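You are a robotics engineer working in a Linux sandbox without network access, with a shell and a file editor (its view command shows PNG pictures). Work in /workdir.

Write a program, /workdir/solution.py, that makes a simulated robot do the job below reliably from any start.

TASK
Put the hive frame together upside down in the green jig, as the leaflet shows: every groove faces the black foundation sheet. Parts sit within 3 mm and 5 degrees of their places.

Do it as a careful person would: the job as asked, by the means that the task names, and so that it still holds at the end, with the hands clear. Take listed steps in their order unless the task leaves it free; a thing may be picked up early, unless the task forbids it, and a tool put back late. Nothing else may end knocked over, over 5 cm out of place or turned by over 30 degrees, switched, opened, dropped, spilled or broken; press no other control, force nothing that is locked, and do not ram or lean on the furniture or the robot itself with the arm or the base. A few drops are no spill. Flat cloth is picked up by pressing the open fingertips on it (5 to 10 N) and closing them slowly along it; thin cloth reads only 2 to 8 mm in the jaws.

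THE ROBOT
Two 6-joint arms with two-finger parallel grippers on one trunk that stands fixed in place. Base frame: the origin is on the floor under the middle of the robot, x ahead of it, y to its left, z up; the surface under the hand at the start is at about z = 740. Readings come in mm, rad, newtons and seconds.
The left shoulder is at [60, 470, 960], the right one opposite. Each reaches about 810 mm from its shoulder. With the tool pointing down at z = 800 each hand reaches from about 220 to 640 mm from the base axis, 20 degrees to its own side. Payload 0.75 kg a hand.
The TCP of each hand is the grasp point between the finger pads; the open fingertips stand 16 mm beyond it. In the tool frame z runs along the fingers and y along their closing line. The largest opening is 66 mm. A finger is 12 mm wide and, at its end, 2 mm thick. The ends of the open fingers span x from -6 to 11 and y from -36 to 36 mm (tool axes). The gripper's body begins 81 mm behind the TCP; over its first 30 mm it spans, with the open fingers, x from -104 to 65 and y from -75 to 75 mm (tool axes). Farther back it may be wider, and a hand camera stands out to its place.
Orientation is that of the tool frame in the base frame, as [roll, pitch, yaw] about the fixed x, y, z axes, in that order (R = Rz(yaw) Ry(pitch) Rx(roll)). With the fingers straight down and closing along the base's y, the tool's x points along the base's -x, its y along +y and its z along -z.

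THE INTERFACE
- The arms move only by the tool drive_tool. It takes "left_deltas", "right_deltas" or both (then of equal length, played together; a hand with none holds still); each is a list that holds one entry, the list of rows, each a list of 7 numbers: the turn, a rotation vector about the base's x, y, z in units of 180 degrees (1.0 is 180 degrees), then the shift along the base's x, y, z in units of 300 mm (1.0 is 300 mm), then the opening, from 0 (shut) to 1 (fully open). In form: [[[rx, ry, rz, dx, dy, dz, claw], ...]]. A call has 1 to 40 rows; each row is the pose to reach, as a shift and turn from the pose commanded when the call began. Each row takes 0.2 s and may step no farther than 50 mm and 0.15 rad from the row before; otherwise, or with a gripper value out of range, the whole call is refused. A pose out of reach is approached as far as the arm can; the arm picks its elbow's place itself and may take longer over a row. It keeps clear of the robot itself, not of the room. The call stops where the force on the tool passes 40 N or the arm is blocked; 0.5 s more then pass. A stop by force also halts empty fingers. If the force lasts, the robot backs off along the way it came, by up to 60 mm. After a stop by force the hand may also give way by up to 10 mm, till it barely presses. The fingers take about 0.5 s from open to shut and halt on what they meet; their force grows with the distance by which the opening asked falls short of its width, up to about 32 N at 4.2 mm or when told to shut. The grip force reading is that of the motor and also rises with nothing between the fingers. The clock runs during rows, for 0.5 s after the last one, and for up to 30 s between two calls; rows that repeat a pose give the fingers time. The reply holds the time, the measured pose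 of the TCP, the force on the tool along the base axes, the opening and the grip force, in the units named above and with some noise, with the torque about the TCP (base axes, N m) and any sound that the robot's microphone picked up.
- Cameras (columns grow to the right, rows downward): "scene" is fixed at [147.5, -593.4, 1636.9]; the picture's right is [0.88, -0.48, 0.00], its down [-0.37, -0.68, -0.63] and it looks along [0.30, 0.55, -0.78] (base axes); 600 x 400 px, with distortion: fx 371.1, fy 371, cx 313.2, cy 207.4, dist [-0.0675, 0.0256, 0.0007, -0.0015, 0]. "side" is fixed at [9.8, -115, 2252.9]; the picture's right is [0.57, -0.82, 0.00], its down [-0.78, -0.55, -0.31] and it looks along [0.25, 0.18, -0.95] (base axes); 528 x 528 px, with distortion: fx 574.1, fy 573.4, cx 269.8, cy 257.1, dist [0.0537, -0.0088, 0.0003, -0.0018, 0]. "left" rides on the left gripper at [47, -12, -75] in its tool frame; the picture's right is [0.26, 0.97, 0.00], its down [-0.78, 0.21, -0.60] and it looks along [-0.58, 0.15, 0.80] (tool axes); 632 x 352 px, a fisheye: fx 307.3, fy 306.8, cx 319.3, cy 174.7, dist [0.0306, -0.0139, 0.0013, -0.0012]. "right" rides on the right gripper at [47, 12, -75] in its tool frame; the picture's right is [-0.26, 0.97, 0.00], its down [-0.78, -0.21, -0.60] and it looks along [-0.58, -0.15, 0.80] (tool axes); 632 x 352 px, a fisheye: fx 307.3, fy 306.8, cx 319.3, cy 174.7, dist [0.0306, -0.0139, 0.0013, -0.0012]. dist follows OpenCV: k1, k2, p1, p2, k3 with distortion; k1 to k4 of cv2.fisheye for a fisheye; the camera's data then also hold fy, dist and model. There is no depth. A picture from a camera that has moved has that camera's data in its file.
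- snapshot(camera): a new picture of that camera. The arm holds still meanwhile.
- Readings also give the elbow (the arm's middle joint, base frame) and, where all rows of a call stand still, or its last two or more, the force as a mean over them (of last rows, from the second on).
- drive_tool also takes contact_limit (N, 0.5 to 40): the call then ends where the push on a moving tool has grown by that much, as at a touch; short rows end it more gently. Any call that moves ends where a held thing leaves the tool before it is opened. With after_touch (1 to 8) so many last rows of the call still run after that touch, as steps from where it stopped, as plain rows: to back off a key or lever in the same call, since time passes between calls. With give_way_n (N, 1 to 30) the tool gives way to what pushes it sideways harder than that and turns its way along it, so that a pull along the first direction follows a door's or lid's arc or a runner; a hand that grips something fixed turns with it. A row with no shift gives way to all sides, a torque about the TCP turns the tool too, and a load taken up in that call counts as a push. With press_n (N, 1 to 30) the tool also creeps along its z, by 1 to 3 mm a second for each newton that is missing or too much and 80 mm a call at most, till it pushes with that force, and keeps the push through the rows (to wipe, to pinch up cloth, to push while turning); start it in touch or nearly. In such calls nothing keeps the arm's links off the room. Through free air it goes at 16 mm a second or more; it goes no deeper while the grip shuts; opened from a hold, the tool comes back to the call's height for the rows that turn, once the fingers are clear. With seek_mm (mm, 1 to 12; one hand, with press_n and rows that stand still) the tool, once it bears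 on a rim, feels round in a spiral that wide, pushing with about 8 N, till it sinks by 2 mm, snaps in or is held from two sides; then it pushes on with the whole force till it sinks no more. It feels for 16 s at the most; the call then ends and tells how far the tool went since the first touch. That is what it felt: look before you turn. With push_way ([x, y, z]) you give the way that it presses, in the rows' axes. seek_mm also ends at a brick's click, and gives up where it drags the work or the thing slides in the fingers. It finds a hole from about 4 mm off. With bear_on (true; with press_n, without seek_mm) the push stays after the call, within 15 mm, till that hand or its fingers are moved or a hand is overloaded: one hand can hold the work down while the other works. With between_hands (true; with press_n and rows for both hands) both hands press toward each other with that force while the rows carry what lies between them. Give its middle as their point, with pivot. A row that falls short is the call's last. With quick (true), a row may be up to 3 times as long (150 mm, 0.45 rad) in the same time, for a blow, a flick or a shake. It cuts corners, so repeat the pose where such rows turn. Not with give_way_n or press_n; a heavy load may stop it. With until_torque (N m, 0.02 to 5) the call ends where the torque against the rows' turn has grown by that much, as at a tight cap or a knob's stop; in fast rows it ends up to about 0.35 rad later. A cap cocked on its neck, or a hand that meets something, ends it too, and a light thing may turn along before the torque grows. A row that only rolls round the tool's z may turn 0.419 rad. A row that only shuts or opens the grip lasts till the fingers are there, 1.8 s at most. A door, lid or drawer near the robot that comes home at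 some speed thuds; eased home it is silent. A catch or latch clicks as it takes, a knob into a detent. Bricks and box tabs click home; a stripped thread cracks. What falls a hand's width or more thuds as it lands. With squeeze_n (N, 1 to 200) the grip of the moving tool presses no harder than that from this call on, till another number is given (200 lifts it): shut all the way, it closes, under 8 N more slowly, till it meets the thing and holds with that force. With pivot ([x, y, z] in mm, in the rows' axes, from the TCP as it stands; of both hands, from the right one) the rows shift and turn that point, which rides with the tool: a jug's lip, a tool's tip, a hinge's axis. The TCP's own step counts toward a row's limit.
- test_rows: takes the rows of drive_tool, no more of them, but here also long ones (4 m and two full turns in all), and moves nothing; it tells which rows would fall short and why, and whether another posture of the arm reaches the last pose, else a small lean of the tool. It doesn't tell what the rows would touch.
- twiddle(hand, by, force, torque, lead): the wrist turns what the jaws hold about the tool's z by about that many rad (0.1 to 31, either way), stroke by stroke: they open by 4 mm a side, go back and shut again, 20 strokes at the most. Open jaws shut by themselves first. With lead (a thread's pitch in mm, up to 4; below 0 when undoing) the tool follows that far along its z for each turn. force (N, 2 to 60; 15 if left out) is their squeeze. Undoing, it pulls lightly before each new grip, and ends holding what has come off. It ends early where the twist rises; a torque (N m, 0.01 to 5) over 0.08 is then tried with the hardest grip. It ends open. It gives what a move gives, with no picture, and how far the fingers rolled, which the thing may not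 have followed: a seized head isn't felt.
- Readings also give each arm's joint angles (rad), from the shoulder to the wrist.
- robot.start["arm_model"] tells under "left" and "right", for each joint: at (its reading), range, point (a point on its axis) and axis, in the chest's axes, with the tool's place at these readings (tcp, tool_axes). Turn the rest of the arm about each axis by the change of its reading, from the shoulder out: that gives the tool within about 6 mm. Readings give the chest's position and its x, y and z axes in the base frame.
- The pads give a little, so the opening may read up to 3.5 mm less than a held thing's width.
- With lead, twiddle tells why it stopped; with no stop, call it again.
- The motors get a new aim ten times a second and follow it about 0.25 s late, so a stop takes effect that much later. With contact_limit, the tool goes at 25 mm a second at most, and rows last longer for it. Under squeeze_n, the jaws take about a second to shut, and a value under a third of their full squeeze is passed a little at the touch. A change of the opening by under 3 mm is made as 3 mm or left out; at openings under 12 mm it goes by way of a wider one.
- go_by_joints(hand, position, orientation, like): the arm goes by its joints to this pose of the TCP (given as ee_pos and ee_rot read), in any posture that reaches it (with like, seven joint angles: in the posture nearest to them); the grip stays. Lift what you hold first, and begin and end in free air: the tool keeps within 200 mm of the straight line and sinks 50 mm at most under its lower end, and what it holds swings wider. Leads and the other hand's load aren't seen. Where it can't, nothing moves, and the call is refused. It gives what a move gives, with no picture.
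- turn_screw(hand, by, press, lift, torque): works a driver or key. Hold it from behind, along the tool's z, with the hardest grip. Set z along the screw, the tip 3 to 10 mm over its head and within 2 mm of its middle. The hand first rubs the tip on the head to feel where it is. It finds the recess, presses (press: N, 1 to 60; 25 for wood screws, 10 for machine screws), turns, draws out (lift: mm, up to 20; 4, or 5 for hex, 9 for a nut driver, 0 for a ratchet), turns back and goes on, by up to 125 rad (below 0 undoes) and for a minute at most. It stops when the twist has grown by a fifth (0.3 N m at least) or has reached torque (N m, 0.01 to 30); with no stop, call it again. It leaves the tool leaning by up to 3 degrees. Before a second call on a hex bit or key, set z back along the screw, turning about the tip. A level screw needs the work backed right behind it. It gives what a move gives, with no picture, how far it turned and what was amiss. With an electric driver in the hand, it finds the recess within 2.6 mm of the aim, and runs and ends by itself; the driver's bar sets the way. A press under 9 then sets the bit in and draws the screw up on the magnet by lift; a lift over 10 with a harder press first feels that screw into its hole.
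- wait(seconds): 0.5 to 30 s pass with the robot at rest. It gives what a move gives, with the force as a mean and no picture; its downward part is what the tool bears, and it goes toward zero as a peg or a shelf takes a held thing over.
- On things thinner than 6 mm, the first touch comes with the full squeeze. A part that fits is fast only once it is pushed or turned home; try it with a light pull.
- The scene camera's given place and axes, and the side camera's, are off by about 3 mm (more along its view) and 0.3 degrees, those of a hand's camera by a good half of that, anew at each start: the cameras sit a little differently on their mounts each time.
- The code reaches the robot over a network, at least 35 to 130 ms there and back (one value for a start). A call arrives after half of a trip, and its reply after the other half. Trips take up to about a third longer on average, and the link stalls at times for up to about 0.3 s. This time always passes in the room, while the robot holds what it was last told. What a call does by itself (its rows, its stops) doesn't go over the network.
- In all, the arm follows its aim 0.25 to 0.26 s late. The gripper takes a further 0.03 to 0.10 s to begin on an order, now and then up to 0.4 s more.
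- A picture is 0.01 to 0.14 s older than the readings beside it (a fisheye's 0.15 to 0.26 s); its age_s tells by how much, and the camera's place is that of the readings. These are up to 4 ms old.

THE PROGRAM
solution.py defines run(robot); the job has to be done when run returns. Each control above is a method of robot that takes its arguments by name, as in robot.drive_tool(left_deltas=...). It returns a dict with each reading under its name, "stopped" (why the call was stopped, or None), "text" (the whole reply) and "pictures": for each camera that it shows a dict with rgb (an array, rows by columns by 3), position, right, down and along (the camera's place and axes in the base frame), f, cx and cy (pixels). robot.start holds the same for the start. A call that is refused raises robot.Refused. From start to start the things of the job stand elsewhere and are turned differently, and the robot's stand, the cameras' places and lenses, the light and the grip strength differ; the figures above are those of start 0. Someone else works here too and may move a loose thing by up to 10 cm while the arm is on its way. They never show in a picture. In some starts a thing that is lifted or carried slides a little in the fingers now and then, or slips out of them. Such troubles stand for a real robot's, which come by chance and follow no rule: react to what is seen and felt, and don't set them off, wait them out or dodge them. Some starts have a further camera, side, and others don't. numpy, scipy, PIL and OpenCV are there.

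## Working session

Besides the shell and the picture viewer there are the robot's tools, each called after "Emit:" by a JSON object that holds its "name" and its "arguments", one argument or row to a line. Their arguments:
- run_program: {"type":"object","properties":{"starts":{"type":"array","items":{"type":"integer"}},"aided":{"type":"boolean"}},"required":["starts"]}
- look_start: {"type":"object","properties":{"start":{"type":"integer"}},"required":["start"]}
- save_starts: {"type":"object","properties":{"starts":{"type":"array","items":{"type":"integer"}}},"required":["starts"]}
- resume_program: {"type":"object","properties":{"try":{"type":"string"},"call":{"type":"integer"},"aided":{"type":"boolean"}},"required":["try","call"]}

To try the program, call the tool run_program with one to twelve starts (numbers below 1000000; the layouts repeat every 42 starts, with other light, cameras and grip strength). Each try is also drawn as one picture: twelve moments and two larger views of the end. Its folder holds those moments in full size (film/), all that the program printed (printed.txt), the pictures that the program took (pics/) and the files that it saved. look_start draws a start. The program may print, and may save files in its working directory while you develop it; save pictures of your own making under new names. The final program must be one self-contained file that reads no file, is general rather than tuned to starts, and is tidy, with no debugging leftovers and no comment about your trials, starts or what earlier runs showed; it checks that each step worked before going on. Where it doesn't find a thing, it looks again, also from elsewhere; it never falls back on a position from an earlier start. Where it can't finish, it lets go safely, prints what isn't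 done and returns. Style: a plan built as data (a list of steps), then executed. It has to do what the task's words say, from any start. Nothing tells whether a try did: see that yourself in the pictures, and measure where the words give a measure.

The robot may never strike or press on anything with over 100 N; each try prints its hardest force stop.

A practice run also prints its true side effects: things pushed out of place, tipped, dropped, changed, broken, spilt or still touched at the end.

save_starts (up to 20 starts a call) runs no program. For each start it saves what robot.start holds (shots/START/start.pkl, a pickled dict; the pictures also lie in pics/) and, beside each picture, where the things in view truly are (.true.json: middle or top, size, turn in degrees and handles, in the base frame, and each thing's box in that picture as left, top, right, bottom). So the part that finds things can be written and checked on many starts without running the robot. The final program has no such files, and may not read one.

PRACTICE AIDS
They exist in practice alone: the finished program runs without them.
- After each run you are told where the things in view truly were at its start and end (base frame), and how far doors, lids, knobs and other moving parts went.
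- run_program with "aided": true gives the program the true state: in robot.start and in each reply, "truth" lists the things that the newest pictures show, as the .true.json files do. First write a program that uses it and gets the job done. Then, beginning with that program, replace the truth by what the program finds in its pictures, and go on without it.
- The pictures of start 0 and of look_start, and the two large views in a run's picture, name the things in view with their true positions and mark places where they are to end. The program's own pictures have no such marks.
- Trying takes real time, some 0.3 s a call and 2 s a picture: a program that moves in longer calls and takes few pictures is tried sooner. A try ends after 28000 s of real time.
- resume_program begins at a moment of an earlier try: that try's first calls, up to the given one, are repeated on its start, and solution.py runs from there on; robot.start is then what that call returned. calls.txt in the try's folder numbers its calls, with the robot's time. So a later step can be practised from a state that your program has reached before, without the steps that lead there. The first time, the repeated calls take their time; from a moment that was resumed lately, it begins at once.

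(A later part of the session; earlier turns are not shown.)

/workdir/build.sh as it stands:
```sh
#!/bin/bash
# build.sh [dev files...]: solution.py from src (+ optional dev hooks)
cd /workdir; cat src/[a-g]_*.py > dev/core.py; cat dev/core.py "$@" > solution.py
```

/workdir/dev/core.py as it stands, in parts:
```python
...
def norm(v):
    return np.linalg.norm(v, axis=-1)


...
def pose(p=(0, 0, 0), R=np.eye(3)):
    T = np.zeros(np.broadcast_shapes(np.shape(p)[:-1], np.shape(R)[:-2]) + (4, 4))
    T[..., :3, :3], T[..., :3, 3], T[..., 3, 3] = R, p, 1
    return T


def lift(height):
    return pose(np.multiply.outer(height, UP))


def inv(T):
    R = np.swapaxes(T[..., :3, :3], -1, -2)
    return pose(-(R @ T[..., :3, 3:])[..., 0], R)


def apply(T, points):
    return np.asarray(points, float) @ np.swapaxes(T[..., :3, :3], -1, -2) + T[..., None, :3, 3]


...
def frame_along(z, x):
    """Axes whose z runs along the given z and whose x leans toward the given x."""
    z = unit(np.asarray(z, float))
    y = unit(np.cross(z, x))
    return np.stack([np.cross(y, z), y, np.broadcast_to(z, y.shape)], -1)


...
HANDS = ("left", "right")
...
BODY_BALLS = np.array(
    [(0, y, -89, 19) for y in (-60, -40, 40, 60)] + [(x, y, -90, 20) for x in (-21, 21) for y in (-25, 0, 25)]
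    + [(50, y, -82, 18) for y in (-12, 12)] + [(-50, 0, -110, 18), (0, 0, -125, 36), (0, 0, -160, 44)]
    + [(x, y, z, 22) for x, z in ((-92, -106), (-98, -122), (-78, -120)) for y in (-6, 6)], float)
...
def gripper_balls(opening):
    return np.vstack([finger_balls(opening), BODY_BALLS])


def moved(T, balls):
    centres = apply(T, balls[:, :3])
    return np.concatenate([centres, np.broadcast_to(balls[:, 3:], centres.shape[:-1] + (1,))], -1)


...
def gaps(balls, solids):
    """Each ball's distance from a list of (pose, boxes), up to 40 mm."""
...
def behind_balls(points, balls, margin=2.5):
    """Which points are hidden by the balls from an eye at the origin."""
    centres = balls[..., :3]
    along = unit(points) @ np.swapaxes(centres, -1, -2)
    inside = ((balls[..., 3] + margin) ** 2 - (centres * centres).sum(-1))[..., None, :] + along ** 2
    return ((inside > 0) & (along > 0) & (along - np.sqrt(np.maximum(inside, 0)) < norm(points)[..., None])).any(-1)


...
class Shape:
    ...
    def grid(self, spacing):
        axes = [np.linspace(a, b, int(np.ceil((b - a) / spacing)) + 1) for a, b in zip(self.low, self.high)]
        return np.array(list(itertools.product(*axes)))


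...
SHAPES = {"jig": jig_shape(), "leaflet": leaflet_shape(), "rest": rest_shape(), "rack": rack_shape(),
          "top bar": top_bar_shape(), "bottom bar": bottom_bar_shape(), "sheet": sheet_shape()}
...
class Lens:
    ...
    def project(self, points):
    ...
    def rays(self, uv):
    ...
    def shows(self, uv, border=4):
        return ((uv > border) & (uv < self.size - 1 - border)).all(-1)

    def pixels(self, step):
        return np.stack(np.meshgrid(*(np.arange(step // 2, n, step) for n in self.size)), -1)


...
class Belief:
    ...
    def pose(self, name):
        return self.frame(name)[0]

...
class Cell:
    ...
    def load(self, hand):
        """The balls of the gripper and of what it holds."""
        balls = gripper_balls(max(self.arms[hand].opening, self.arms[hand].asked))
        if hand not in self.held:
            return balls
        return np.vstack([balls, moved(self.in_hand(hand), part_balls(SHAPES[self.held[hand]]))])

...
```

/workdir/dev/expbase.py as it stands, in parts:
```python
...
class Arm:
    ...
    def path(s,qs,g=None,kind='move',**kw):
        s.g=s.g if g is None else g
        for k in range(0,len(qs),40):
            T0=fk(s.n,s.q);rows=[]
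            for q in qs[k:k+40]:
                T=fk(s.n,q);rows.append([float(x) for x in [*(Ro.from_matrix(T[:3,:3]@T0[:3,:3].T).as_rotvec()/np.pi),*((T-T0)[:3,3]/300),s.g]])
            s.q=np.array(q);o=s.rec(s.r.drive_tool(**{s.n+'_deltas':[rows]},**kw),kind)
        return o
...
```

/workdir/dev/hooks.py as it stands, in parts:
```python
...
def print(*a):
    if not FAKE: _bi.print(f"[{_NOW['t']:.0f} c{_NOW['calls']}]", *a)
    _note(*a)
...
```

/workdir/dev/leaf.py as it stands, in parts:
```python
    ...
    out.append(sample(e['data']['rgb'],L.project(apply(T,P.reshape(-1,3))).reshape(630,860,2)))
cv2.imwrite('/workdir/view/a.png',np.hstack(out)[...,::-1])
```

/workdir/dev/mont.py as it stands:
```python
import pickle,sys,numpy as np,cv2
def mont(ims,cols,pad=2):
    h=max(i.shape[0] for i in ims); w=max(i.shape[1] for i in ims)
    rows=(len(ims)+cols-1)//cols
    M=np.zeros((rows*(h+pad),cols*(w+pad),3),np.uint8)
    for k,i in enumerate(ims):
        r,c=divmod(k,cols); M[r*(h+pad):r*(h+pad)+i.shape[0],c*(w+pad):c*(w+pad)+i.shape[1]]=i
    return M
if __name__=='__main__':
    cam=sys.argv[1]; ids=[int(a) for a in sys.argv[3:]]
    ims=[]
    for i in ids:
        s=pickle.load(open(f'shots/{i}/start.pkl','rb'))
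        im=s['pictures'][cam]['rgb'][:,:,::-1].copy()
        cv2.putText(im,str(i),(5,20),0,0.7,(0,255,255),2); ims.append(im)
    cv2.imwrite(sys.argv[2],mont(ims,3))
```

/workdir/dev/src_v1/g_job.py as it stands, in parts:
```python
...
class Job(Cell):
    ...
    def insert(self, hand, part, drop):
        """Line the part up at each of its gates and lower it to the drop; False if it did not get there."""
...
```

```bash
cd /workdir; sed -n 290,560p src/g_job.py
```

```text
    def lift_clear(self, hand, part):
        """See how the part sits in the fingers, and raise it if it still hangs between things."""
        self.belief.loosen(part, self.slack(part, 0.04, 2))
        if not self.inspect(OTHER[hand], part):
            self.back_off(hand)
            for camera in self.fixed_cameras:
                self.look(camera, [part])
        elif self.rise(part, 0) > 10:
            self.get_in_step(hand)
            self.slide(hand, lift(self.rise(part, 0)) @ self.belief.pose(hand))

    def hand_over(self, hand, part, taker, T):
        other, width = OTHER[hand], self.own_grasp(hand).width[0]
        self.go(hand, self.belief.joints_for(hand, T @ inv(self.in_hand(hand))))
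        self.belief.loosen(part, self.slack(part, 0.04, 2))
        if not self.inspect(other, part):
            raise Setback(f"the {part} was not seen in the {hand} hand")
        if gripper_gap(pick_out(self.own_grasp(hand), 0), taker) < 7:
            raise Setback(f"the {part} has slid too far in the {hand} hand")
        self.close_in(other, part, taker)
        self.let_go(hand, width)

    def watch(self, hand, part, accuracy, looks):
        """Let the hand look, from where it tells most, at the part's tips and at what they have to enter."""
        tips, names, seen = KINDS[part].tips, self.company(part), False

        def doubts(belief):
            by_mate = [belief.doubt(mate, part, tips) for mate in self.mates(part)]
            return np.array([min(of_tip, key=np.trace) for of_tip in zip(*by_mate)])

        for count in range(looks):
            now = doubts(self.belief)
            if seen and doubt_size(now) < accuracy:
                break
            points = apply(self.belief.pose(part), tips)
            sight = Sight(np.vstack([points + 15 * UP, points - 25 * UP]), np.vstack([now, now]))
            worth = 0.9 * doubt_size(now) if seen else 1e3 if count else np.inf
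            if self.aim(hand, sight, names, doubts, worth):
                seen = self.look(hand, names)[part] or seen
            elif seen:
                break
        return seen

    def carrying(self, hand, part, way, height):
        """The tool's pose that holds the part at a height over its seat."""
        return self.seat(part, height) @ rolled(SHAPES[part], way.roll) @ inv(self.in_hand(hand))

    def descend(self, hand, part, way, height, push=3.0):
        """Lower the part to a height over its seat, well in line if it still has to go in or fall from there."""
        tips = apply(self.in_hand(hand), KINDS[part].tips)
        return self.creep(hand, self.carrying(hand, part, way, height), -UP, tips.mean(0), push,
                          1.5 if height else np.inf)

    def height(self, part):
        tips = KINDS[part].tips
        return (apply(self.belief.pose(part), tips) - apply(self.seat(part), tips))[:, Z].max()

    def lower(self, hand, part, way):
        """Line the part up under both hands' eyes and lower it, stirring where it catches. False if it won't go."""
        kind = KINDS[part]
        self.descend(hand, part, way, kind.gate + 9)
        self.belief.loosen(part, self.slack(part, 0.003, 0.2))
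        for camera in (hand, OTHER[hand]):
            self.look(camera, self.company(part))
        for push in (3, 5, 8):
            arrived = self.descend(hand, part, way, way.drop, push)
            self.belief.loosen(part, self.slack(part, 0.015, 1))
            self.jostle()
            self.look(hand, self.company(part))
            self.watch(OTHER[hand], part, 1.0, 2)
            if self.height(part) < max(way.drop + 4.5, kind.caught if push > 3 or arrived else 0):
                return True
            if not arrived:
                self.stir(hand)
        return False

    def jostle(self):
        """Allow for the parts in the jig having been nudged."""
        for name in self.placed:
            turn, shift = ((0.001, 0.001, 0.003), 0.3) if name == "top bar" else (0.01, 0.3)
            self.belief.loosen(name, spread(turn, shift))

    def put(self, hand, part, way):
        """Seat the part and let go. One that won't go in is drawn out again, unless it is stuck."""
        other, clear = OTHER[hand], KINDS[part].gate + LEAD_IN
        self.belief.shift(part, KINDS[part].symmetries[int(way.symmetry)])
        stops = grasp_stops(self.carrying(hand, part, way, 0), clear)
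        self.reserved = {hand: arm_balls(hand, inverse(hand, stops), self.load(hand)).reshape(-1, 4)}
        if ball_gaps(self.balls(other), self.reserved[hand]).min() < 30:
            self.park(other)
        self.go(hand, self.belief.joints_for(hand, self.carrying(hand, part, way, clear)))
        self.belief.loosen(part, self.slack(part, 0.04, 2))
        self.look(hand, self.company(part))
        if not self.watch(other, part, 0.45, 4):
            raise Setback(f"the {part} was not seen in the {hand} hand")
        way = pick_out(self.placing(hand, part, self.own_grasp(hand), either_way_round=False), 0)
        if not np.isfinite(way.cost):
            raise Setback(f"the {part} has slid too far in the {hand} hand")
        if not self.lower(hand, part, way) and self.try_to_slide(hand, self.carrying(hand, part, way, clear)):
            raise Setback(f"the {part} did not go in")
        width = self.release(hand)
        self.expect_in_seat(part)
        self.let_go(hand, width)
        self.reserved = {}
        self.see_in_seat(hand, part)

    def expect_in_seat(self, part):
        fall, seat, T = max(self.height(part), 0), self.seat(part), self.belief.pose(part)
        changes = [inv(T) @ seat @ symmetry for symmetry in KINDS[part].symmetries]
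        self.belief.shift(part, max(changes, key=np.trace))
        self.belief.loosen(part, spread(0.02 + 0.0005 * fall, (1.5, 1.5, 2 + 0.5 * fall)))

    def see_in_seat(self, hand, part):
        self.jostle()
        self.look(hand, self.company(part))
        if not self.watch(OTHER[hand], part, 0.5, 3):
            raise Setback(f"the {part} was not seen in its seat")

    def lies_on_a_stop(self, part):
        T = self.belief.relative("jig", part)[0]
        return part == "top bar" and T[Z, Z] > 0.98 and abs(T[Z, X]) > 0.025 and (np.abs(T[:3, 3]) < (40, 4, 12)).all()

    def nudge(self, part):
        """Push the top bar lengthwise off the end stop that it has come to lie on."""
        T = self.belief.relative("jig", part)[0]
        outward, height = np.sign(T[Z, X] * T[X, X]), STOP_HEIGHT + LUG_HEIGHT / 2
        start, end = (np.array([outward * x, 0, height]) for x in (STOP_X + abs(T[X, 3]) + 28, STOP_X))
        stroke = (self.belief.pose("jig"), start, end, self.solids(part), self.rng)
        cost, turn, hand = min(((*pushing_way(hand, *stroke), hand) for hand in HANDS), key=first)
        if not np.isfinite(cost):
            return

        def tool(tip):
            return self.belief.pose("jig") @ pose(tip, turn) @ pose(-FINGERTIP)

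        self.set_opening(hand, 0)
        self.go(hand, self.belief.joints_for(hand, tool(start + STAND_OFF * UP)))
        self.look(hand, [part])
        if self.creep(hand, tool(start), -UP, FINGERTIP):
            self.creep(hand, tool(end), unit((tool(end) - tool(start))[:3, 3]), FINGERTIP)
        self.slide(hand, tool(start + STAND_OFF * UP))
        self.set_opening(hand, FULL_OPENING)
        self.expect_in_seat(part)
        self.see_in_seat(hand, part)

    def release(self, hand):
        """Take the part as no longer riding on the hand; gives the width of the grip."""
        width = self.own_grasp(hand).width[0]
        self.belief.hang(self.held.pop(hand), None)
        return width

    def set_down(self, hand):
        """Lay what the hand holds on a free spot of the table, as flat as the grip allows."""
        if hand not in self.held:
            return
        part, own, count = self.held[hand], self.own_grasp(hand), 3000
        shape, solids = SHAPES[part], self.solids(part)
        lying = np.array([T @ turned(shape, axis) for T in lying_poses(shape) for axis in (X, Y, Z)])
        tilts = self.rng.normal(size=(count, 3)) * self.rng.choice([0, 0.1, 0.3, 0.6], (count, 1)) * [1, 1, 0]
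        spots = self.rng.uniform((290, -420, 0), (520, 420, 0), (count, 3))
        T = (pose(spots, about(Z, self.rng.uniform(0, 2 * np.pi, count)) @ Rotation.from_rotvec(tilts).as_matrix())
             @ lying[self.rng.integers(len(lying), size=count)])
        T = lift(TABLE_Z + 1 - apply(T, shape.grid(1e3))[..., Z].min(1)) @ T
        cost = stroke_cost(hand, grasp_stops(T @ own.tool, STAND_OFF), np.repeat(own.width, count), solids)
        cost += 0.1 * apply(T, [shape.middle])[:, 0, Z]
        cost += 0.1 * (40 - gaps(moved(lift(40) @ T, part_balls(shape)), solids).min(1))
        cost += 0.2 * (40 - gaps(moved(T, part_balls(shape)), solids[1:]).min(1))
        if not np.isfinite(cost.min()):
            raise Setback(f"there is no room to lay down the {part}")
        tool = T[cost.argmin()] @ own.tool[0]
        self.go(hand, self.belief.joints_for(hand, lift(STAND_OFF) @ tool))
        self.creep(hand, tool, -UP)
        self.let_go(hand, self.release(hand))
        self.forget(part)

    def bring(self, part):
        """Get the part from wherever it is into its seat."""
        if self.held and self.tries == TRIES_PER_GRIP and part != "sheet":
            self.set_down(*self.held)
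        if not self.held:
            self.tries = 0
            self.locate(part)
            if self.lies_on_a_stop(part):
                self.nudge(part)
            if self.is_seated(part):
                return
            self.pick(part)
        self.tries += 1
        self.lift_clear(*self.held, part)
        for _ in range(3):
            hand, = self.held
            way = pick_out(self.placing(hand, part, self.own_grasp(hand)), 0)
            passing = self.choose_hand_over(hand, part, way.cost)
            if passing:
                self.hand_over(hand, part, *passing)
            elif np.isfinite(way.cost):
                self.put(hand, part, way)
                return
        if part != "sheet":
            self.set_down(*self.held)
        raise Setback(f"no hand can take the {part} to its seat")

    def fit(self, part):
        self.bring(part)
        if not self.is_seated(part):
            raise Setback(f"the {part} is not in its seat")
        self.placed.append(part)

    def check(self):
        """Make sure that no bar has left its seat while the others went in; the sheet is shut in by them."""
        for part in self.placed:
            if part != "sheet" and not self.is_seated(part):
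                self.belief.loosen(part, self.slack(part, 0.04, 3))
                if not (self.watch(self.nearer_hand(part), part, 0.7, 3) and self.is_seated(part)):
                    raise Setback(f"the {part} has left its seat")

    def stand_back(self):
        for hand in HANDS:
            self.park(hand)

    def attempt(self, title, step, *arguments):
        """Try a step until it works; False if it never does."""
        for _ in range(ATTEMPTS):
            self.reserved = {}
            try:
                step(self, *arguments)
                return True
            except (Setback, ValueError) as setback:
                print(f"Trying to {title}: {setback}.")
        return False

    def give_up(self):
        """Lay down what is held and take the hands away, as far as that works."""
        for hand in list(self.held):
            self.attempt("lay down what is held", Job.set_down, hand)
        for hand in HANDS:
            self.attempt(f"take the {hand} hand away", Job.park, hand)


PLAN = [
    ("find the jig", Job.find_jig),
    ("find the parts", Job.survey),
    ("lay in the top bar", Job.fit, "top bar"),
    ("stand the left end bar on it", Job.fit, "end bar A"),
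    ("stand the right end bar on it", Job.fit, "end bar B"),
    ("slide in the sheet", Job.fit, "sheet"),
    ("set the bottom bar on top", Job.fit, "bottom bar"),
    ("check the frame", Job.check),
    ("take the hands away", Job.stand_back),
]


def run(robot):
    job = Job(robot)
    for number, step in enumerate(PLAN):
        if not job.attempt(*step):
            job.give_up()
            print(f"Not done: {'; '.join(title for title, *_ in PLAN[number:])}.")
            return
    print("The frame is together.")
```

```bash
cd /workdir; cat dev/hooks.py; cat dev/brief.sh; cat dev/ov.py; ls runs | tail -30
```

```text
# ===== development hooks =====
import pickle as _pk, time as _tm, copy as _cp, traceback as _tb
SAVE, FAKE = True, None
_LOG, _MOV, _D = [], [], [0]
_NOW = {"t": 0.0, "calls": 0}
np.set_printoptions(precision=2, suppress=True, linewidth=200)
import builtins as _bi
_TXT = []
def _note(*a):
    if FAKE: _bi.print(*a)
    else: _TXT.append(" ".join(map(str, a)))
def print(*a):
    if not FAKE: _bi.print(f"[{_NOW['t']:.0f} c{_NOW['calls']}]", *a)
    _note(*a)
def _say(*a): _note(f"[{_NOW['t']:6.1f} c{_NOW['calls']}]" + "  " * _D[0], *a)
def _brief(v):
    if isinstance(v, Grasps): return f"G(p={v.tool[..., :3, 3].round(0)} z={v.tool[..., :3, 2].round(1)} x={v.tool[..., :3, 0].round(1)} w={v.width} c={v.cost:.2f})"
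    if isinstance(v, np.ndarray) and v.shape == (4, 4): return f"T{v[:3, 3].round(1)}"
    if isinstance(v, Way): return "Way(c=%.2f s=%.0f roll=%.2f drop=%.0f)" % v
    if isinstance(v, float): return f"{v:.1f}"
    if isinstance(v, tuple): return "(" + ", ".join(_brief(x) for x in v) + ")"
    if len(str(v)) > 80: return type(v).__name__
    return str(v)
def _trace(cls, name):
    if not hasattr(cls, name): return
    f = getattr(cls, name)
    def g(self, *a, **k):
        _say(name, *[_brief(x) for x in a]); _D[0] += 1; t = _tm.process_time()
        try: r = f(self, *a, **k)
        finally: _D[0] -= 1
        if r is not None or name.startswith("choose"): _say(f"  {name} ->", _brief(r), f"({_tm.process_time() - t:.1f}s cpu)")
        return r
    setattr(cls, name, g)
_seated = Job.is_seated
def _seated2(self, part):
    s, t = self.offset_from(part, self.belief.pose("jig") @ PLACES[part]); r = _seated(self, part)
    if norm(s) < 60: _say("seated?", part, r, s.round(1), "%.1f deg" % np.degrees(t))
    return r
Job.is_seated = _seated2
for _n in TRACED if "TRACED" in globals() else "find_group inspect locate choose_grasp choose_hand_over close_in let_go hand_over watch lower put park grip rediscover confirm lift_clear back_off set_down stir height give_up check nudge".split(): _trace(Job, _n)
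_snap = Cell.snap
def _snap2(self, camera):
    real = self.robot.snapshot
    p = _snap(self, camera)
    return p
_develop = Cell.develop
def _develop2(self, camera, data):
    p = _develop(self, camera, data); p.id = len(_LOG)
    _LOG.append(dict(cam=camera, data=dict(data), t=_NOW["t"], call=_NOW["calls"], balls=p.balls, grey=p.grey, fits=[], known=list(self.known), held=dict(self.held),
                     before={n: self.belief.relative((camera, "camera"), n) for n in self.known}, eye=self.belief.pose((camera, "camera")), joints=dict(self.belief.joints)))
    return p
Cell.develop = _develop2
_fit_shape = fit_shape
_FITS = []
def fit_shape(picture, shape, guess, covariance, others, rng):
    f = _fit_shape(picture, shape, guess, covariance, others, rng)
    _FITS.append(None if f is None else (f, surprise(f, guess, covariance)))
    return f
_measure = Cell.measure
def _measure2(self, camera, picture, name, *a, **k):
    _FITS.clear(); before = self.belief.relative((camera, "camera"), name)[0]
    r = _measure(self, camera, picture, name, *a, **k)
    after = self.belief.relative((camera, "camera"), name)[0]
    _LOG[picture.id]["fits"].append((name, r, list(_FITS)))
    _LOG[picture.id]["after"] = {n: self.belief.relative((camera, "camera"), n)[0] for n in self.known}
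    if any(_FITS):
        m = [SHAPES[name].middle]
        _say(f"  #{picture.id} {camera} {name}: {r}", " | ".join(f"n{f.seen:.0f} m{f.matched:.2f} f{f.filled:.2f} s{s:.0f}" for f, s in filter(None, _FITS)),
             "moved", (apply(after, m) - apply(before, m))[0].round(1), f"g{self.grooves.get(name, 0):.1f}" if name in self.grooves else "")
    return r
Cell.measure = _measure2
_weigh = Cell.weigh_groove
def _weigh2(self, name, evidence):
    if evidence < 0: _say("  GROOVE against", name, "%.1f" % evidence, "FLIP" if self.grooves[name] + evidence < 0 else "")
    _weigh(self, name, evidence)
Cell.weigh_groove = _weigh2
_creep = Cell.creep
def _off(self, hand, T, point): return ((self.belief.pose(hand) - T) @ np.r_[point, 1])[:3]
def _creep2(self, hand, T, onward, point=np.zeros(3), *a, **k):
    c = _NOW["calls"]; _TR.clear(); _TR.append((T, point))
    try: r = _creep(self, hand, T, onward, point, *a, **k)
    finally: tr = _TR[1:]; _TR.clear()
    _say("creep", hand, r, "q3 %.2f" % self.belief.joints[hand][2], "turn", np.degrees(untwist(self.belief.pose(hand) @ inv(T))[:3]).round(1), " ".join(tr[-14:]))
    return r
Cell.creep = _creep2
_TR = []
_follow = Cell.follow
def _follow2(self, hand, *a, **k):
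    r = _follow(self, hand, *a, **k)
    if _TR: _TR.append("(%.1f %.1f %.0f)" % tuple(_off(self, hand, *_TR[0])))
    return r
Cell.follow = _follow2
class _Spy:
    def __init__(self, robot): self._r = robot; self.start = robot.start; self.Refused = robot.Refused
    def __getattr__(self, name):
        f = getattr(self._r, name)
        def g(**k):
            o = f(**k); _NOW["calls"] += 1; _NOW["t"] = o.get("t", _NOW["t"])
            if name != "snapshot":
                _MOV.append(dict(name=name, args=k, call=_NOW["calls"], read={a: b for a, b in o.items() if a != "pictures"}))
                x = [l for l in o["text"].split("\n") if l and not any(l.startswith(p) for p in ("t:", "left_", "right_", "chest", "right joints", "left joints"))]
                if x or o["stopped"]: _say("** ", name, list(k), x, o["stopped"])
            elif o.get("truth"): _MOV.append(dict(name=name, call=_NOW["calls"], truth=o["truth"]))
            return o
        return g
_init = Cell.__init__
def _init2(self, robot):
    global JOB
    JOB = self; _init(self, robot)
Cell.__init__ = _init2
_run = run
def run(robot):
    _LOG.clear(); _MOV.clear(); _TXT.clear(); _NOW.update(t=0.0, calls=0)
    try: _run(_Spy(robot))
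    except Exception: print(_tb.format_exc())
    finally:
        b = JOB.belief
        for n in JOB.known: _note("END", n, apply(b.pose(n), [SHAPES[n].middle])[0].round(1), apply(b.relative("jig", n)[0], [SHAPES[n].middle])[0].round(1) if "jig" in JOB.known else "")
        for h in HANDS: _note("END", h, np.degrees(b.x[b.slot[h, "offset"]]).round(2), np.degrees(b.x[b.slot[h, "sag"]]).round(2))
        import resource; _note("END peak MB", resource.getrusage(0).ru_maxrss >> 10, "cpu", round(_tm.process_time()))
        if SAVE:
            open("trace.txt", "w").write("\n".join(_TXT) + "\n")
            for e in _LOG: e["fits"] = [(n, r, [None if f is None else (tuple(f[0]), f[1]) for f in fs]) for n, r, fs in e["fits"]]
            _pk.dump(_LOG, open("log.pkl", "wb")); _pk.dump(_MOV, open("mov.pkl", "wb"))
#!/bin/bash
# brief.sh run_start [width]
grep -v "#" /workdir/runs/$1/trace.txt | grep -vE "^END|(watch|inspect|grip|lower|is_seated|find_group) ->.*True|-> None|choose_hand_over [lr]|choose_grasp [tebs]|find_group|  grip " | sed -E 's/ +/ /g' | cut -c1-${2:-200}
"""ov.py run out.png scale cols ids... : pictures with the model (after) drawn in"""
import sys,pickle,glob;sys.path.insert(0,'/workdir/dev')
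from core import *
from mont import mont
from servo import rundir
def load(run): return pickle.load(open(rundir(run)+'/log.pkl','rb'))
CL={'jig':(255,0,255),'top bar':(0,255,255),'bottom bar':(255,255,0),'sheet':(0,0,255),'end bar A':(255,128,0),'end bar B':(0,128,255),'rack':(0,255,0),'rest':(0,255,0),'leaflet':(255,0,0)}
def draw(e,sc,poses=None,balls=False,crop=None,flip=True):
    im=cv2.resize(e['data']['rgb'][:,:,::-1].copy(),None,fx=sc,fy=sc,interpolation=cv2.INTER_CUBIC)
    p=Picture(e['data'],e['eye'],e['balls'],e['grey'])
    if poses is None: poses=e.get('after') or {n:v[0] for n,v in e['before'].items()}
    for n,T in poses.items():
        o=outline(p,SHAPES[n],T,[(SHAPES[m],U) for m,U in poses.items() if m!=n])
        for uv in p.lens.project(apply(T,o.points)):
            u,v=((uv+.5)*sc-.5).round().astype(int);im[v:v+(1 if sc<2 else 2),u:u+(1 if sc<2 else 2)]=CL[n]
    if crop: x0,y0,x1,y1=[int(c*sc) for c in crop];im=im[y0:y1,x0:x1].copy()
    if flip and e['cam'] in HANDS: im=im[::-1,::-1].copy()
    return im
if __name__=='__main__':
    L=load(sys.argv[1]);sc=float(sys.argv[3]);ims=[]
    ids=[]
    for a in sys.argv[5:]:
        if '-' in a: x,y=a.split('-');ids+=[str(i) for i in range(int(x),min(int(y)+1,len(L)))]
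        else: ids.append(a)
    for a in ids:
        i=int(a.rstrip('rb'));e=L[i]
        im=draw(e,sc,{} if a.endswith('r') else {n:v[0] for n,v in e['before'].items()} if a.endswith('b') else None)
        cv2.putText(im,f"{a} {e['cam']}",(5,20),0,0.7,(0,255,255),2);ims.append(im)
    cv2.imwrite('/workdir/view/'+sys.argv[2].split('/')[-1],mont(ims,int(sys.argv[4])))
036_start539
036_start581
037_start371
037_start630
037_start631
037_start632
037_start633
037_start634
037_start635
037_start662
037_start664
037_start665
037_start668
037_start670
038_start668
039_start636
039_start637
039_start638
039_start639
039_start640
039_start641
039_start642
039_start643
039_start644
039_start645
039_start646
039_start668
099_start3
099_start30
099_start8
```

```bash
cd /workdir; dev/brief.sh 039_start637 200 | head -120
```

```text
[ 45.6 c21] locate top bar
[ 45.6 c21] inspect right top bar
[ 54.1 c23] choose_grasp -> (right, G(p=[36. -0. 17.] z=[-0.8 0. -0.6] x=[-0.6 0. 0.8] w=27.0 c=0.35)) (10.3s cpu)
[ 54.1 c23] close_in right top bar G(p=[36. -0. 17.] z=[-0.8 0. -0.6] x=[-0.6 0. 0.8] w=27.0 c=0.35) 0.0
[ 93.6 c36] creep right True q3 1.38 turn [0.2 0.3 0.1] (7.8 -31.7 27) (7.8 -26.4 26) (6.0 -23.5 21) (4.9 -19.6 17) (3.8 -14.7 12) (2.6 -10.2 9) (1.6 -6.4 5) (0.3 -1.6 1) (-0.3 -0.6 -0)
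[ 97.1 c39] lift_clear right top bar
[ 97.1 c39] inspect left top bar
[ 109.5 c42] choose_hand_over -> (G(p=[-33. -0. 20.] z=[ 0.3 0. -0.9] x=[-0.9 0. -0.3] w=27.0 c=0.68), T[ 448.6 -100. 915.6]) (6.4s cpu)
[ 109.5 c42] hand_over right top bar G(p=[-33. -0. 20.] z=[ 0.3 0. -0.9] x=[-0.9 0. -0.3] w=27.0 c=0.68) T[ 448.6 -100. 915.6]
[ 109.5 c42] park left
[ 128.0 c44] inspect left top bar
[ 134.4 c46] close_in left top bar G(p=[-33. -0. 20.] z=[ 0.3 0. -0.9] x=[-0.9 0. -0.3] w=27.0 c=0.68)
[ 161.2 c58] creep left True q3 1.35 turn [-0.3 -0.3 0.2] (-34.3 17.7 22) (-30.4 14.8 20) (-26.5 12.7 16) (-21.5 11.9 13) (-16.7 8.6 11) (-11.9 6.6 8) (-7.4 2.5 6) (-3.9 2.0 1) (-0.3 -0.2 -1)
[ 162.8 c59] let_go right 27.0
[ 166.8 c61] put left top bar Way(c=0.46 s=1 roll=0.00 drop=6)
[ 166.8 c61] park right
[ 178.2 c64] watch right top bar 0.5 4
[ 201.0 c73] lower left top bar Way(c=1.11 s=0 roll=0.00 drop=12)
[ 210.2 c77] creep left True q3 1.05 turn [-0. -0.2 -0.1] (0.0 -0.3 12) (0.8 -0.9 9) (-0.6 -0.3 4) (0.6 -0.0 1)
[ 230.3 c89] creep left True q3 1.08 turn [-0.2 -0.2 -0.2] (0.3 0.1 47) (-0.3 -0.1 41) (0.6 -0.1 37) (0.6 -0.3 33) (-0.2 0.3 28) (-0.5 0.3 20) (-0.6 1.0 13) (-0.4 -0.6 8) (0.7 -1.3 3) (-0.1 -0.2 0)
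[ 230.3 c90] watch right top bar 1.0 2
[ 237.8 c94] height top bar
[ 237.8 c94] height -> 9.9 (0.0s cpu)
[ 237.8 c94] height top bar
[ 237.8 c94] height -> 9.9 (0.0s cpu)
[ 237.8 c94] let_go left 27.0
[ 241.9 c97] watch right top bar 0.5 3
[ 252.4 c103] seated? top bar True [-0.5 0.3 0.8] 0.7 deg
[ 252.4 c103] locate end bar A
[ 252.4 c103] inspect left end bar A
[ 263.1 c106] choose_grasp -> (left, G(p=[-2. -0. 75.] z=[ 0.9 0. -0.5] x=[-0.5 0. -0.9] w=9.6 c=0.00)) (1.9s cpu)
[ 263.1 c106] close_in left end bar A G(p=[-2. -0. 75.] z=[ 0.9 0. -0.5] x=[-0.5 0. -0.9] w=9.6 c=0.00) 0.0
[ 288.6 c117] creep left True q3 1.50 turn [-0.1 0.1 -0.1] (4.7 35.7 21) (3.4 30.8 18) (2.9 25.3 15) (3.4 20.0 13) (1.9 16.4 10) (1.7 11.9 6) (0.7 5.8 3) (0.5 0.1 1)
[ 292.5 c120] lift_clear left end bar A
[ 292.5 c120] inspect right end bar A
[ 292.5 c120] inspect -> False (0.0s cpu)
[ 292.5 c120] back_off left
[ 296.7 c123] put left end bar A Way(c=0.00 s=0 roll=0.00 drop=0)
[ 296.7 c123] park right
[ 315.7 c127] watch right end bar A 0.5 4
[ 335.3 c135] lower left end bar A Way(c=0.00 s=0 roll=0.00 drop=0)
[ 345.7 c141] creep left True q3 1.80 turn [-0.4 -0.3 0. ] (0.1 0.3 9) (-0.2 0.0 3) (0.5 -0.2 1) (1.2 -0.9 2) (0.6 -1.4 1) (0.6 -1.2 0)
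[ 367.6 c154] creep left True q3 1.81 turn [ 0.1 -0.3 0.1] (0.1 -0.2 59) (-1.0 0.6 53) (-1.1 0.4 47) (-0.1 1.3 41) (-0.2 0.2 35) (-0.1 0.4 28) (-0.1 0.3 22) (-0.7 0.5 16) (0.8 0.4 10) (0.7 0.6 5) (1.2
[ 367.6 c155] watch right end bar A 1.0 2
[ 372.0 c158] height end bar A
[ 372.0 c158] height -> -0.0 (0.0s cpu)
[ 372.0 c158] height end bar A
[ 372.0 c158] height -> -0.0 (0.0s cpu)
[ 372.0 c158] let_go left 9.6
[ 376.2 c161] watch right end bar A 0.5 3
[ 389.6 c167] seated? end bar A True [ 0.6 -0. 0.5] 0.4 deg
[ 389.6 c167] locate end bar B
[ 389.6 c167] inspect left end bar B
[ 397.7 c170] choose_grasp -> (left, G(p=[ 2. -0. 123.] z=[-0.9 0. -0.5] x=[-0.5 0. 0.9] w=9.6 c=0.08)) (2.1s cpu)
[ 397.7 c170] close_in left end bar B G(p=[ 2. -0. 123.] z=[-0.9 0. -0.5] x=[-0.5 0. 0.9] w=9.6 c=0.08) 0.0
[ 397.7 c170] park right
[ 436.6 c185] creep left False q3 1.27 turn [-0.2 -2.3 -0.3] (-6.6 -37.9 22) (-5.8 -33.0 19) (-4.4 -28.1 17) (-4.0 -23.9 15) (-2.6 -22.8 14) (-2.6 -22.3 13) (-2.9 -21.8 12) (-3.4 -21.7 12) (-3.9 -21.4
[ 436.6 c185] let_go left 9.6
Trying to stand the right end bar on it: the left hand missed the end bar B.
[ 438.9 c186] locate end bar B
[ 438.9 c186] inspect left end bar B
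[ 446.0 c189] choose_grasp -> (left, G(p=[ 2. -0. 123.] z=[-0.9 0. -0.5] x=[ 0.5 0. -0.9] w=9.6 c=0.08)) (2.1s cpu)
[ 446.0 c189] close_in left end bar B G(p=[ 2. -0. 123.] z=[-0.9 0. -0.5] x=[ 0.5 0. -0.9] w=9.6 c=0.08) 0.0
[ 476.1 c202] creep left True q3 1.31 turn [0.1 0.3 0. ] (-6.7 -38.4 22) (-5.2 -33.1 19) (-4.6 -28.0 17) (-3.9 -23.4 14) (-2.7 -17.8 11) (-1.5 -12.6 9) (-1.6 -7.7 3) (-0.4 -2.8 1) (-0.8 -0.3 -0)
[ 480.0 c205] lift_clear left end bar B
[ 480.0 c205] inspect right end bar B
[ 491.7 c208] put left end bar B Way(c=0.13 s=0 roll=0.00 drop=0)
[ 491.7 c208] park right
[ 509.8 c212] watch right end bar B 0.5 4
[ 527.4 c218] lower left end bar B Way(c=0.15 s=0 roll=0.00 drop=0)
[ 537.8 c223] creep left True q3 0.83 turn [-0.1 0.1 -0.3] (-0.5 -1.8 17) (-0.4 -0.4 14) (-0.8 -0.7 8) (-0.1 -0.5 6) (0.2 0.2 -0)
[ 565.1 c238] creep left True q3 0.89 turn [-0.1 0.1 -0.2] (1.0 -0.6 61) (0.8 0.3 56) (0.5 -0.2 53) (1.0 -0.5 49) (0.9 -0.5 45) (-0.3 -0.4 39) (-0.2 0.1 32) (-1.1 0.4 24) (0.3 -0.2 21) (-1.1 0.3 14) (
[ 565.1 c239] watch right end bar B 1.0 2
[ 574.8 c243] height end bar B
[ 574.8 c243] height -> 0.1 (0.0s cpu)
[ 574.8 c243] height end bar B
[ 574.8 c243] height -> 0.1 (0.0s cpu)
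[ 574.8 c243] let_go left 9.6
[ 578.9 c246] watch right end bar B 0.5 3
[ 587.8 c251] seated? end bar B True [0.1 0.2 0.9] 0.5 deg
[ 587.8 c251] locate sheet
[ 587.8 c251] inspect left sheet
[ 597.0 c254] choose_grasp -> (left, G(p=[-24. -0. 129.] z=[ 0.8 0. -0.6] x=[0.6 0. 0.8] w=3.0 c=0.42)) (8.3s cpu)
[ 597.0 c254] close_in left sheet G(p=[-24. -0. 129.] z=[ 0.8 0. -0.6] x=[0.6 0. 0.8] w=3.0 c=0.42) 0.0
[ 626.8 c266] creep left True q3 1.20 turn [-0. -0.2 -0.1] (5.2 32.7 27) (4.4 27.8 22) (3.9 23.0 20) (3.9 19.0 17) (2.5 14.9 13) (2.0 10.7 10) (0.9 6.7 6) (0.1 2.2 2) (-0.5 -0.1 1)
[ 630.7 c269] lift_clear left sheet
[ 630.7 c269] inspect right sheet
[ 642.4 c272] put left sheet Way(c=0.41 s=3 roll=0.00 drop=12)
[ 642.4 c272] park right
[ 657.0 c275] watch right sheet 0.5 4
[ 677.9 c283] lower left sheet Way(c=0.42 s=0 roll=0.00 drop=12)
[ 685.7 c287] creep left True q3 0.93 turn [ 0. 0.1 -0.1] (1.8 -1.6 21) (-0.4 -0.0 14) (-0.8 0.0 7) (-0.4 0.1 -1)
[ 736.6 c314] creep left True q3 1.24 turn [-0.1 -0.1 -0.4] (-0.6 -0.5 75) (0.5 0.5 70) (0.1 0.3 63) (-0.1 0.2 56) (-0.5 -0.4 51) (-0.5 -0.1 44) (-0.4 -0.2 38) (0.3 0.2 33) (0.8 0.7 27) (0.3 0.7 23) (
[ 736.6 c315] watch right sheet 1.0 2
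[ 747.9 c319] height sheet
[ 747.9 c319] height -> 6.3 (0.0s cpu)
[ 747.9 c319] height sheet
[ 747.9 c319] height -> 6.3 (0.0s cpu)
[ 747.9 c319] let_go left 2.6
[ 752.0 c322] watch right sheet 0.5 3
[ 776.7 c329] seated? sheet True [ 0.5 0.6 -0.6] 0.4 deg
[ 776.7 c329] locate bottom bar
[ 776.7 c329] inspect right bottom bar
[ 781.5 c331] choose_grasp -> (right, G(p=[35. -0. 11.] z=[-0.6 0. -0.8] x=[-0.8 0. 0.6] w=25.2 c=0.28)) (2.6s cpu)
[ 781.5 c331] close_in right bottom bar G(p=[35. -0. 11.] z=[-0.6 0. -0.8] x=[-0.8 0. 0.6] w=25.2 c=0.28) 0.0
[ 806.1 c343] creep right True q3 1.02 turn [-0.1 -0. -0.1] (8.5 -28.9 36) (6.7 -25.3 32) (8.1 -21.6 29) (3.4 -19.1 21) (3.9 -14.6 18) (4.5 -10.8 14) (0.4 -8.1 8) (2.2 -2.1 4) (-1.2 0.2 -2)
[ 809.9 c346] lift_clear right bottom bar
[ 809.9 c346] inspect left bottom bar
[ 817.8 c349] choose_hand_over -> (G(p=[-32. -0. 6.] z=[ 0.8 0. -0.6] x=[0.6 0. 0.8] w=25.2 c=0.13), T[470.7 -31. 900.5]) (0.8s cpu)
[ 817.8 c349] hand_over right bottom bar G(p=[-32. -0. 6.] z=[ 0.8 0. -0.6] x=[0.6 0. 0.8] w=25.2 c=0.13) T[470.7 -31. 900.5]
[ 817.8 c349] park left
[ 831.5 c351] inspect left bottom bar
[ 836.2 c353] close_in left bottom bar G(p=[-32. -0. 6.] z=[ 0.8 0. -0.6] x=[0.6 0. 0.8] w=25.2 c=0.13)
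[ 868.3 c366] creep left True q3 1.67 turn [-0.4 -0.2 -0. ] (-40.6 17.4 3) (-35.3 15.0 4) (-29.5 14.0 3) (-25.0 10.8 2) (-19.5 7.9 2) (-13.7 6.0 2) (-7.5 3.8 1) (-2.5 1.3 0) (-0.3 -0.6 2)
[ 869.8 c367] let_go right 24.4
[ 874.2 c369] put left bottom bar Way(c=0.00 s=1 roll=0.00 drop=0)
[ 891.1 c372] watch right bottom bar 0.5 4
[ 913.2 c381] lower left bottom bar Way(c=0.00 s=0 roll=0.00 drop=0)
[ 923.8 c386] creep left True q3 1.27 turn [ 0. -0.5 0. ] (0.7 -0.1 16) (0.8 0.3 14) (0.0 -0.0 9) (0.5 -0.3 3) (0.6 0.0 0)
[ 932.1 c392] creep left True q3 1.29 turn [-0.2 -0.1 -0. ] (-1.1 -0.7 14) (-0.0 -0.3 9) (-0.8 -0.4 4) (-0.2 0.3 1)
```

```bash
cd /workdir; ./build.sh dev/hooks.py; cat > dev/q1.py <<'EOF'
import sys,pickle;sys.path.insert(0,'/workdir/dev')
from core import *
np.set_printoptions(precision=1,suppress=True,linewidth=200)
L=pickle.load(open('/workdir/runs/039_start637/log.pkl','rb'))
M=pickle.load(open('/workdir/runs/039_start637/mov.pkl','rb'))
for i,e in enumerate(L):
    if 165<e['call']<192: print(i,e['cam'],e['call'])
# picture just before the creep
e=[e for e in L if e['cam']=='left' and e['call']<180][-1]
print(e['call'])
A=e['after']['end bar A']; B=e['after']['end bar B']
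G=pose((2,0,123),frame_along([-0.866,0,-0.5],[-0.5,0,0.866]))
for back in (50,35,26,0):
    tool=B@G@lift(-back)
    P=apply(inv(tool)@A,SHAPES['end bar A'].grid(1e3))
    print(back,P[P[:,2].argsort()].round(0).tolist())
    print(gaps(moved(tool,BODY_BALLS),[(A,SHAPES['end bar A'].boxes)]))
EOF
python3 dev/q1.py
```

```text
50 right 167
51 left 170
52 left 173
53 left 189
173
50 [[-32.0, 55.0, -83.0], [-29.0, 89.0, -78.0], [-27.0, 53.0, -75.0], [-24.0, 88.0, -70.0], [-169.0, 55.0, -3.0], [-166.0, 89.0, 2.0], [-164.0, 53.0, 6.0], [-161.0, 88.0, 11.0]]
[40.  40.  14.  11.2 40.  35.4 11.9 40.  40.  37.4 40.  40.  40.  39.7 40.  40.  40.  40.  40.  40.  40. ]
35 [[-32.0, 55.0, -98.0], [-29.0, 89.0, -93.0], [-27.0, 53.0, -90.0], [-24.0, 88.0, -85.0], [-169.0, 55.0, -18.0], [-166.0, 89.0, -13.0], [-164.0, 53.0, -9.0], [-161.0, 88.0, -4.0]]
[40.  40.  10.8  7.1 40.  33.3  8.6 40.  40.  35.4 40.  40.  40.  32.6 40.  40.  39.4 40.  40.  40.  40. ]
26 [[-32.0, 55.0, -107.0], [-29.0, 89.0, -102.0], [-27.0, 53.0, -99.0], [-24.0, 88.0, -94.0], [-169.0, 55.0, -27.0], [-166.0, 89.0, -22.0], [-164.0, 53.0, -18.0], [-161.0, 88.0, -13.0]]
[40.  40.  12.4  8.5 40.  34.1 10.  40.  40.  36.1 40.  40.  37.9 28.9 38.3 40.  35.  40.  40.  40.  37.7]
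0 [[-32.0, 55.0, -133.0], [-29.0, 89.0, -128.0], [-27.0, 53.0, -125.0], [-24.0, 88.0, -120.0], [-169.0, 55.0, -53.0], [-166.0, 89.0, -48.0], [-164.0, 53.0, -44.0], [-161.0, 88.0, -39.0]]
[40.  40.  27.7 24.1 40.  40.  23.4 40.  40.  40.  40.  40.  35.1 23.4 24.6 39.1 27.2 40.  32.3 39.9 28.2]
```

```bash
cd /workdir; cat > dev/q2.py <<'EOF'
import sys,pickle,glob;sys.path.insert(0,'/workdir/dev')
from core import *
from mont import mont
ims=[];cands=[]
for d in sorted(glob.glob('/workdir/runs/039_start6*')):
    L=pickle.load(open(d+'/log.pkl','rb'))
    for i,e in enumerate(L):
        if e['cam'] not in HANDS: continue
        b=e['balls']; lens=Lens(e['data'])
        n=len(gripper_balls(60))+8
        o=b[:n] if e['cam']=='right' else b[-n:]
        body=o[-8-len(BODY_BALLS):-8]
        uv=lens.project(body[:,:3])
        if lens.shows(uv,25).all() and (body[:,2]>50).all():
            cands.append((norm(body[:,:3]).mean(),d,i,e,o))
cands.sort(key=lambda c:c[0])
for dist,d,i,e,o in cands[:12]:
    lens=Lens(e['data']);sc=2
    im=cv2.resize(e['data']['rgb'][:,:,::-1].copy(),None,fx=sc,fy=sc,interpolation=cv2.INTER_CUBIC)
    uv=lens.pixels(1).reshape(-1,2); rays=lens.rays(uv)
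    m=behind_balls(rays*2000,o,0).reshape(lens.size[1],lens.size[0]).astype(np.uint8)
    m=cv2.resize(m,None,fx=sc,fy=sc,interpolation=cv2.INTER_NEAREST)
    cs,_=cv2.findContours(m,cv2.RETR_LIST,cv2.CHAIN_APPROX_NONE)
    cv2.drawContours(im,cs,-1,(0,0,255),1)
    c=lens.project(o[-8-len(BODY_BALLS):-8,:3]).mean(0)*sc
    x0=int(np.clip(c[0]-320,0,im.shape[1]-640));y0=int(np.clip(c[1]-260,0,im.shape[0]-520))
    im=im[y0:y0+520,x0:x0+640].copy()
    cv2.putText(im,f"{d[-3:]} {i} {e['cam']} {dist:.0f}",(5,20),0,0.7,(0,255,255),2);ims.append(im)
print(len(cands))
cv2.imwrite('/workdir/view/a.png',mont(ims[:9],3))
EOF
python3 dev/q2.py
```

```text
136
```

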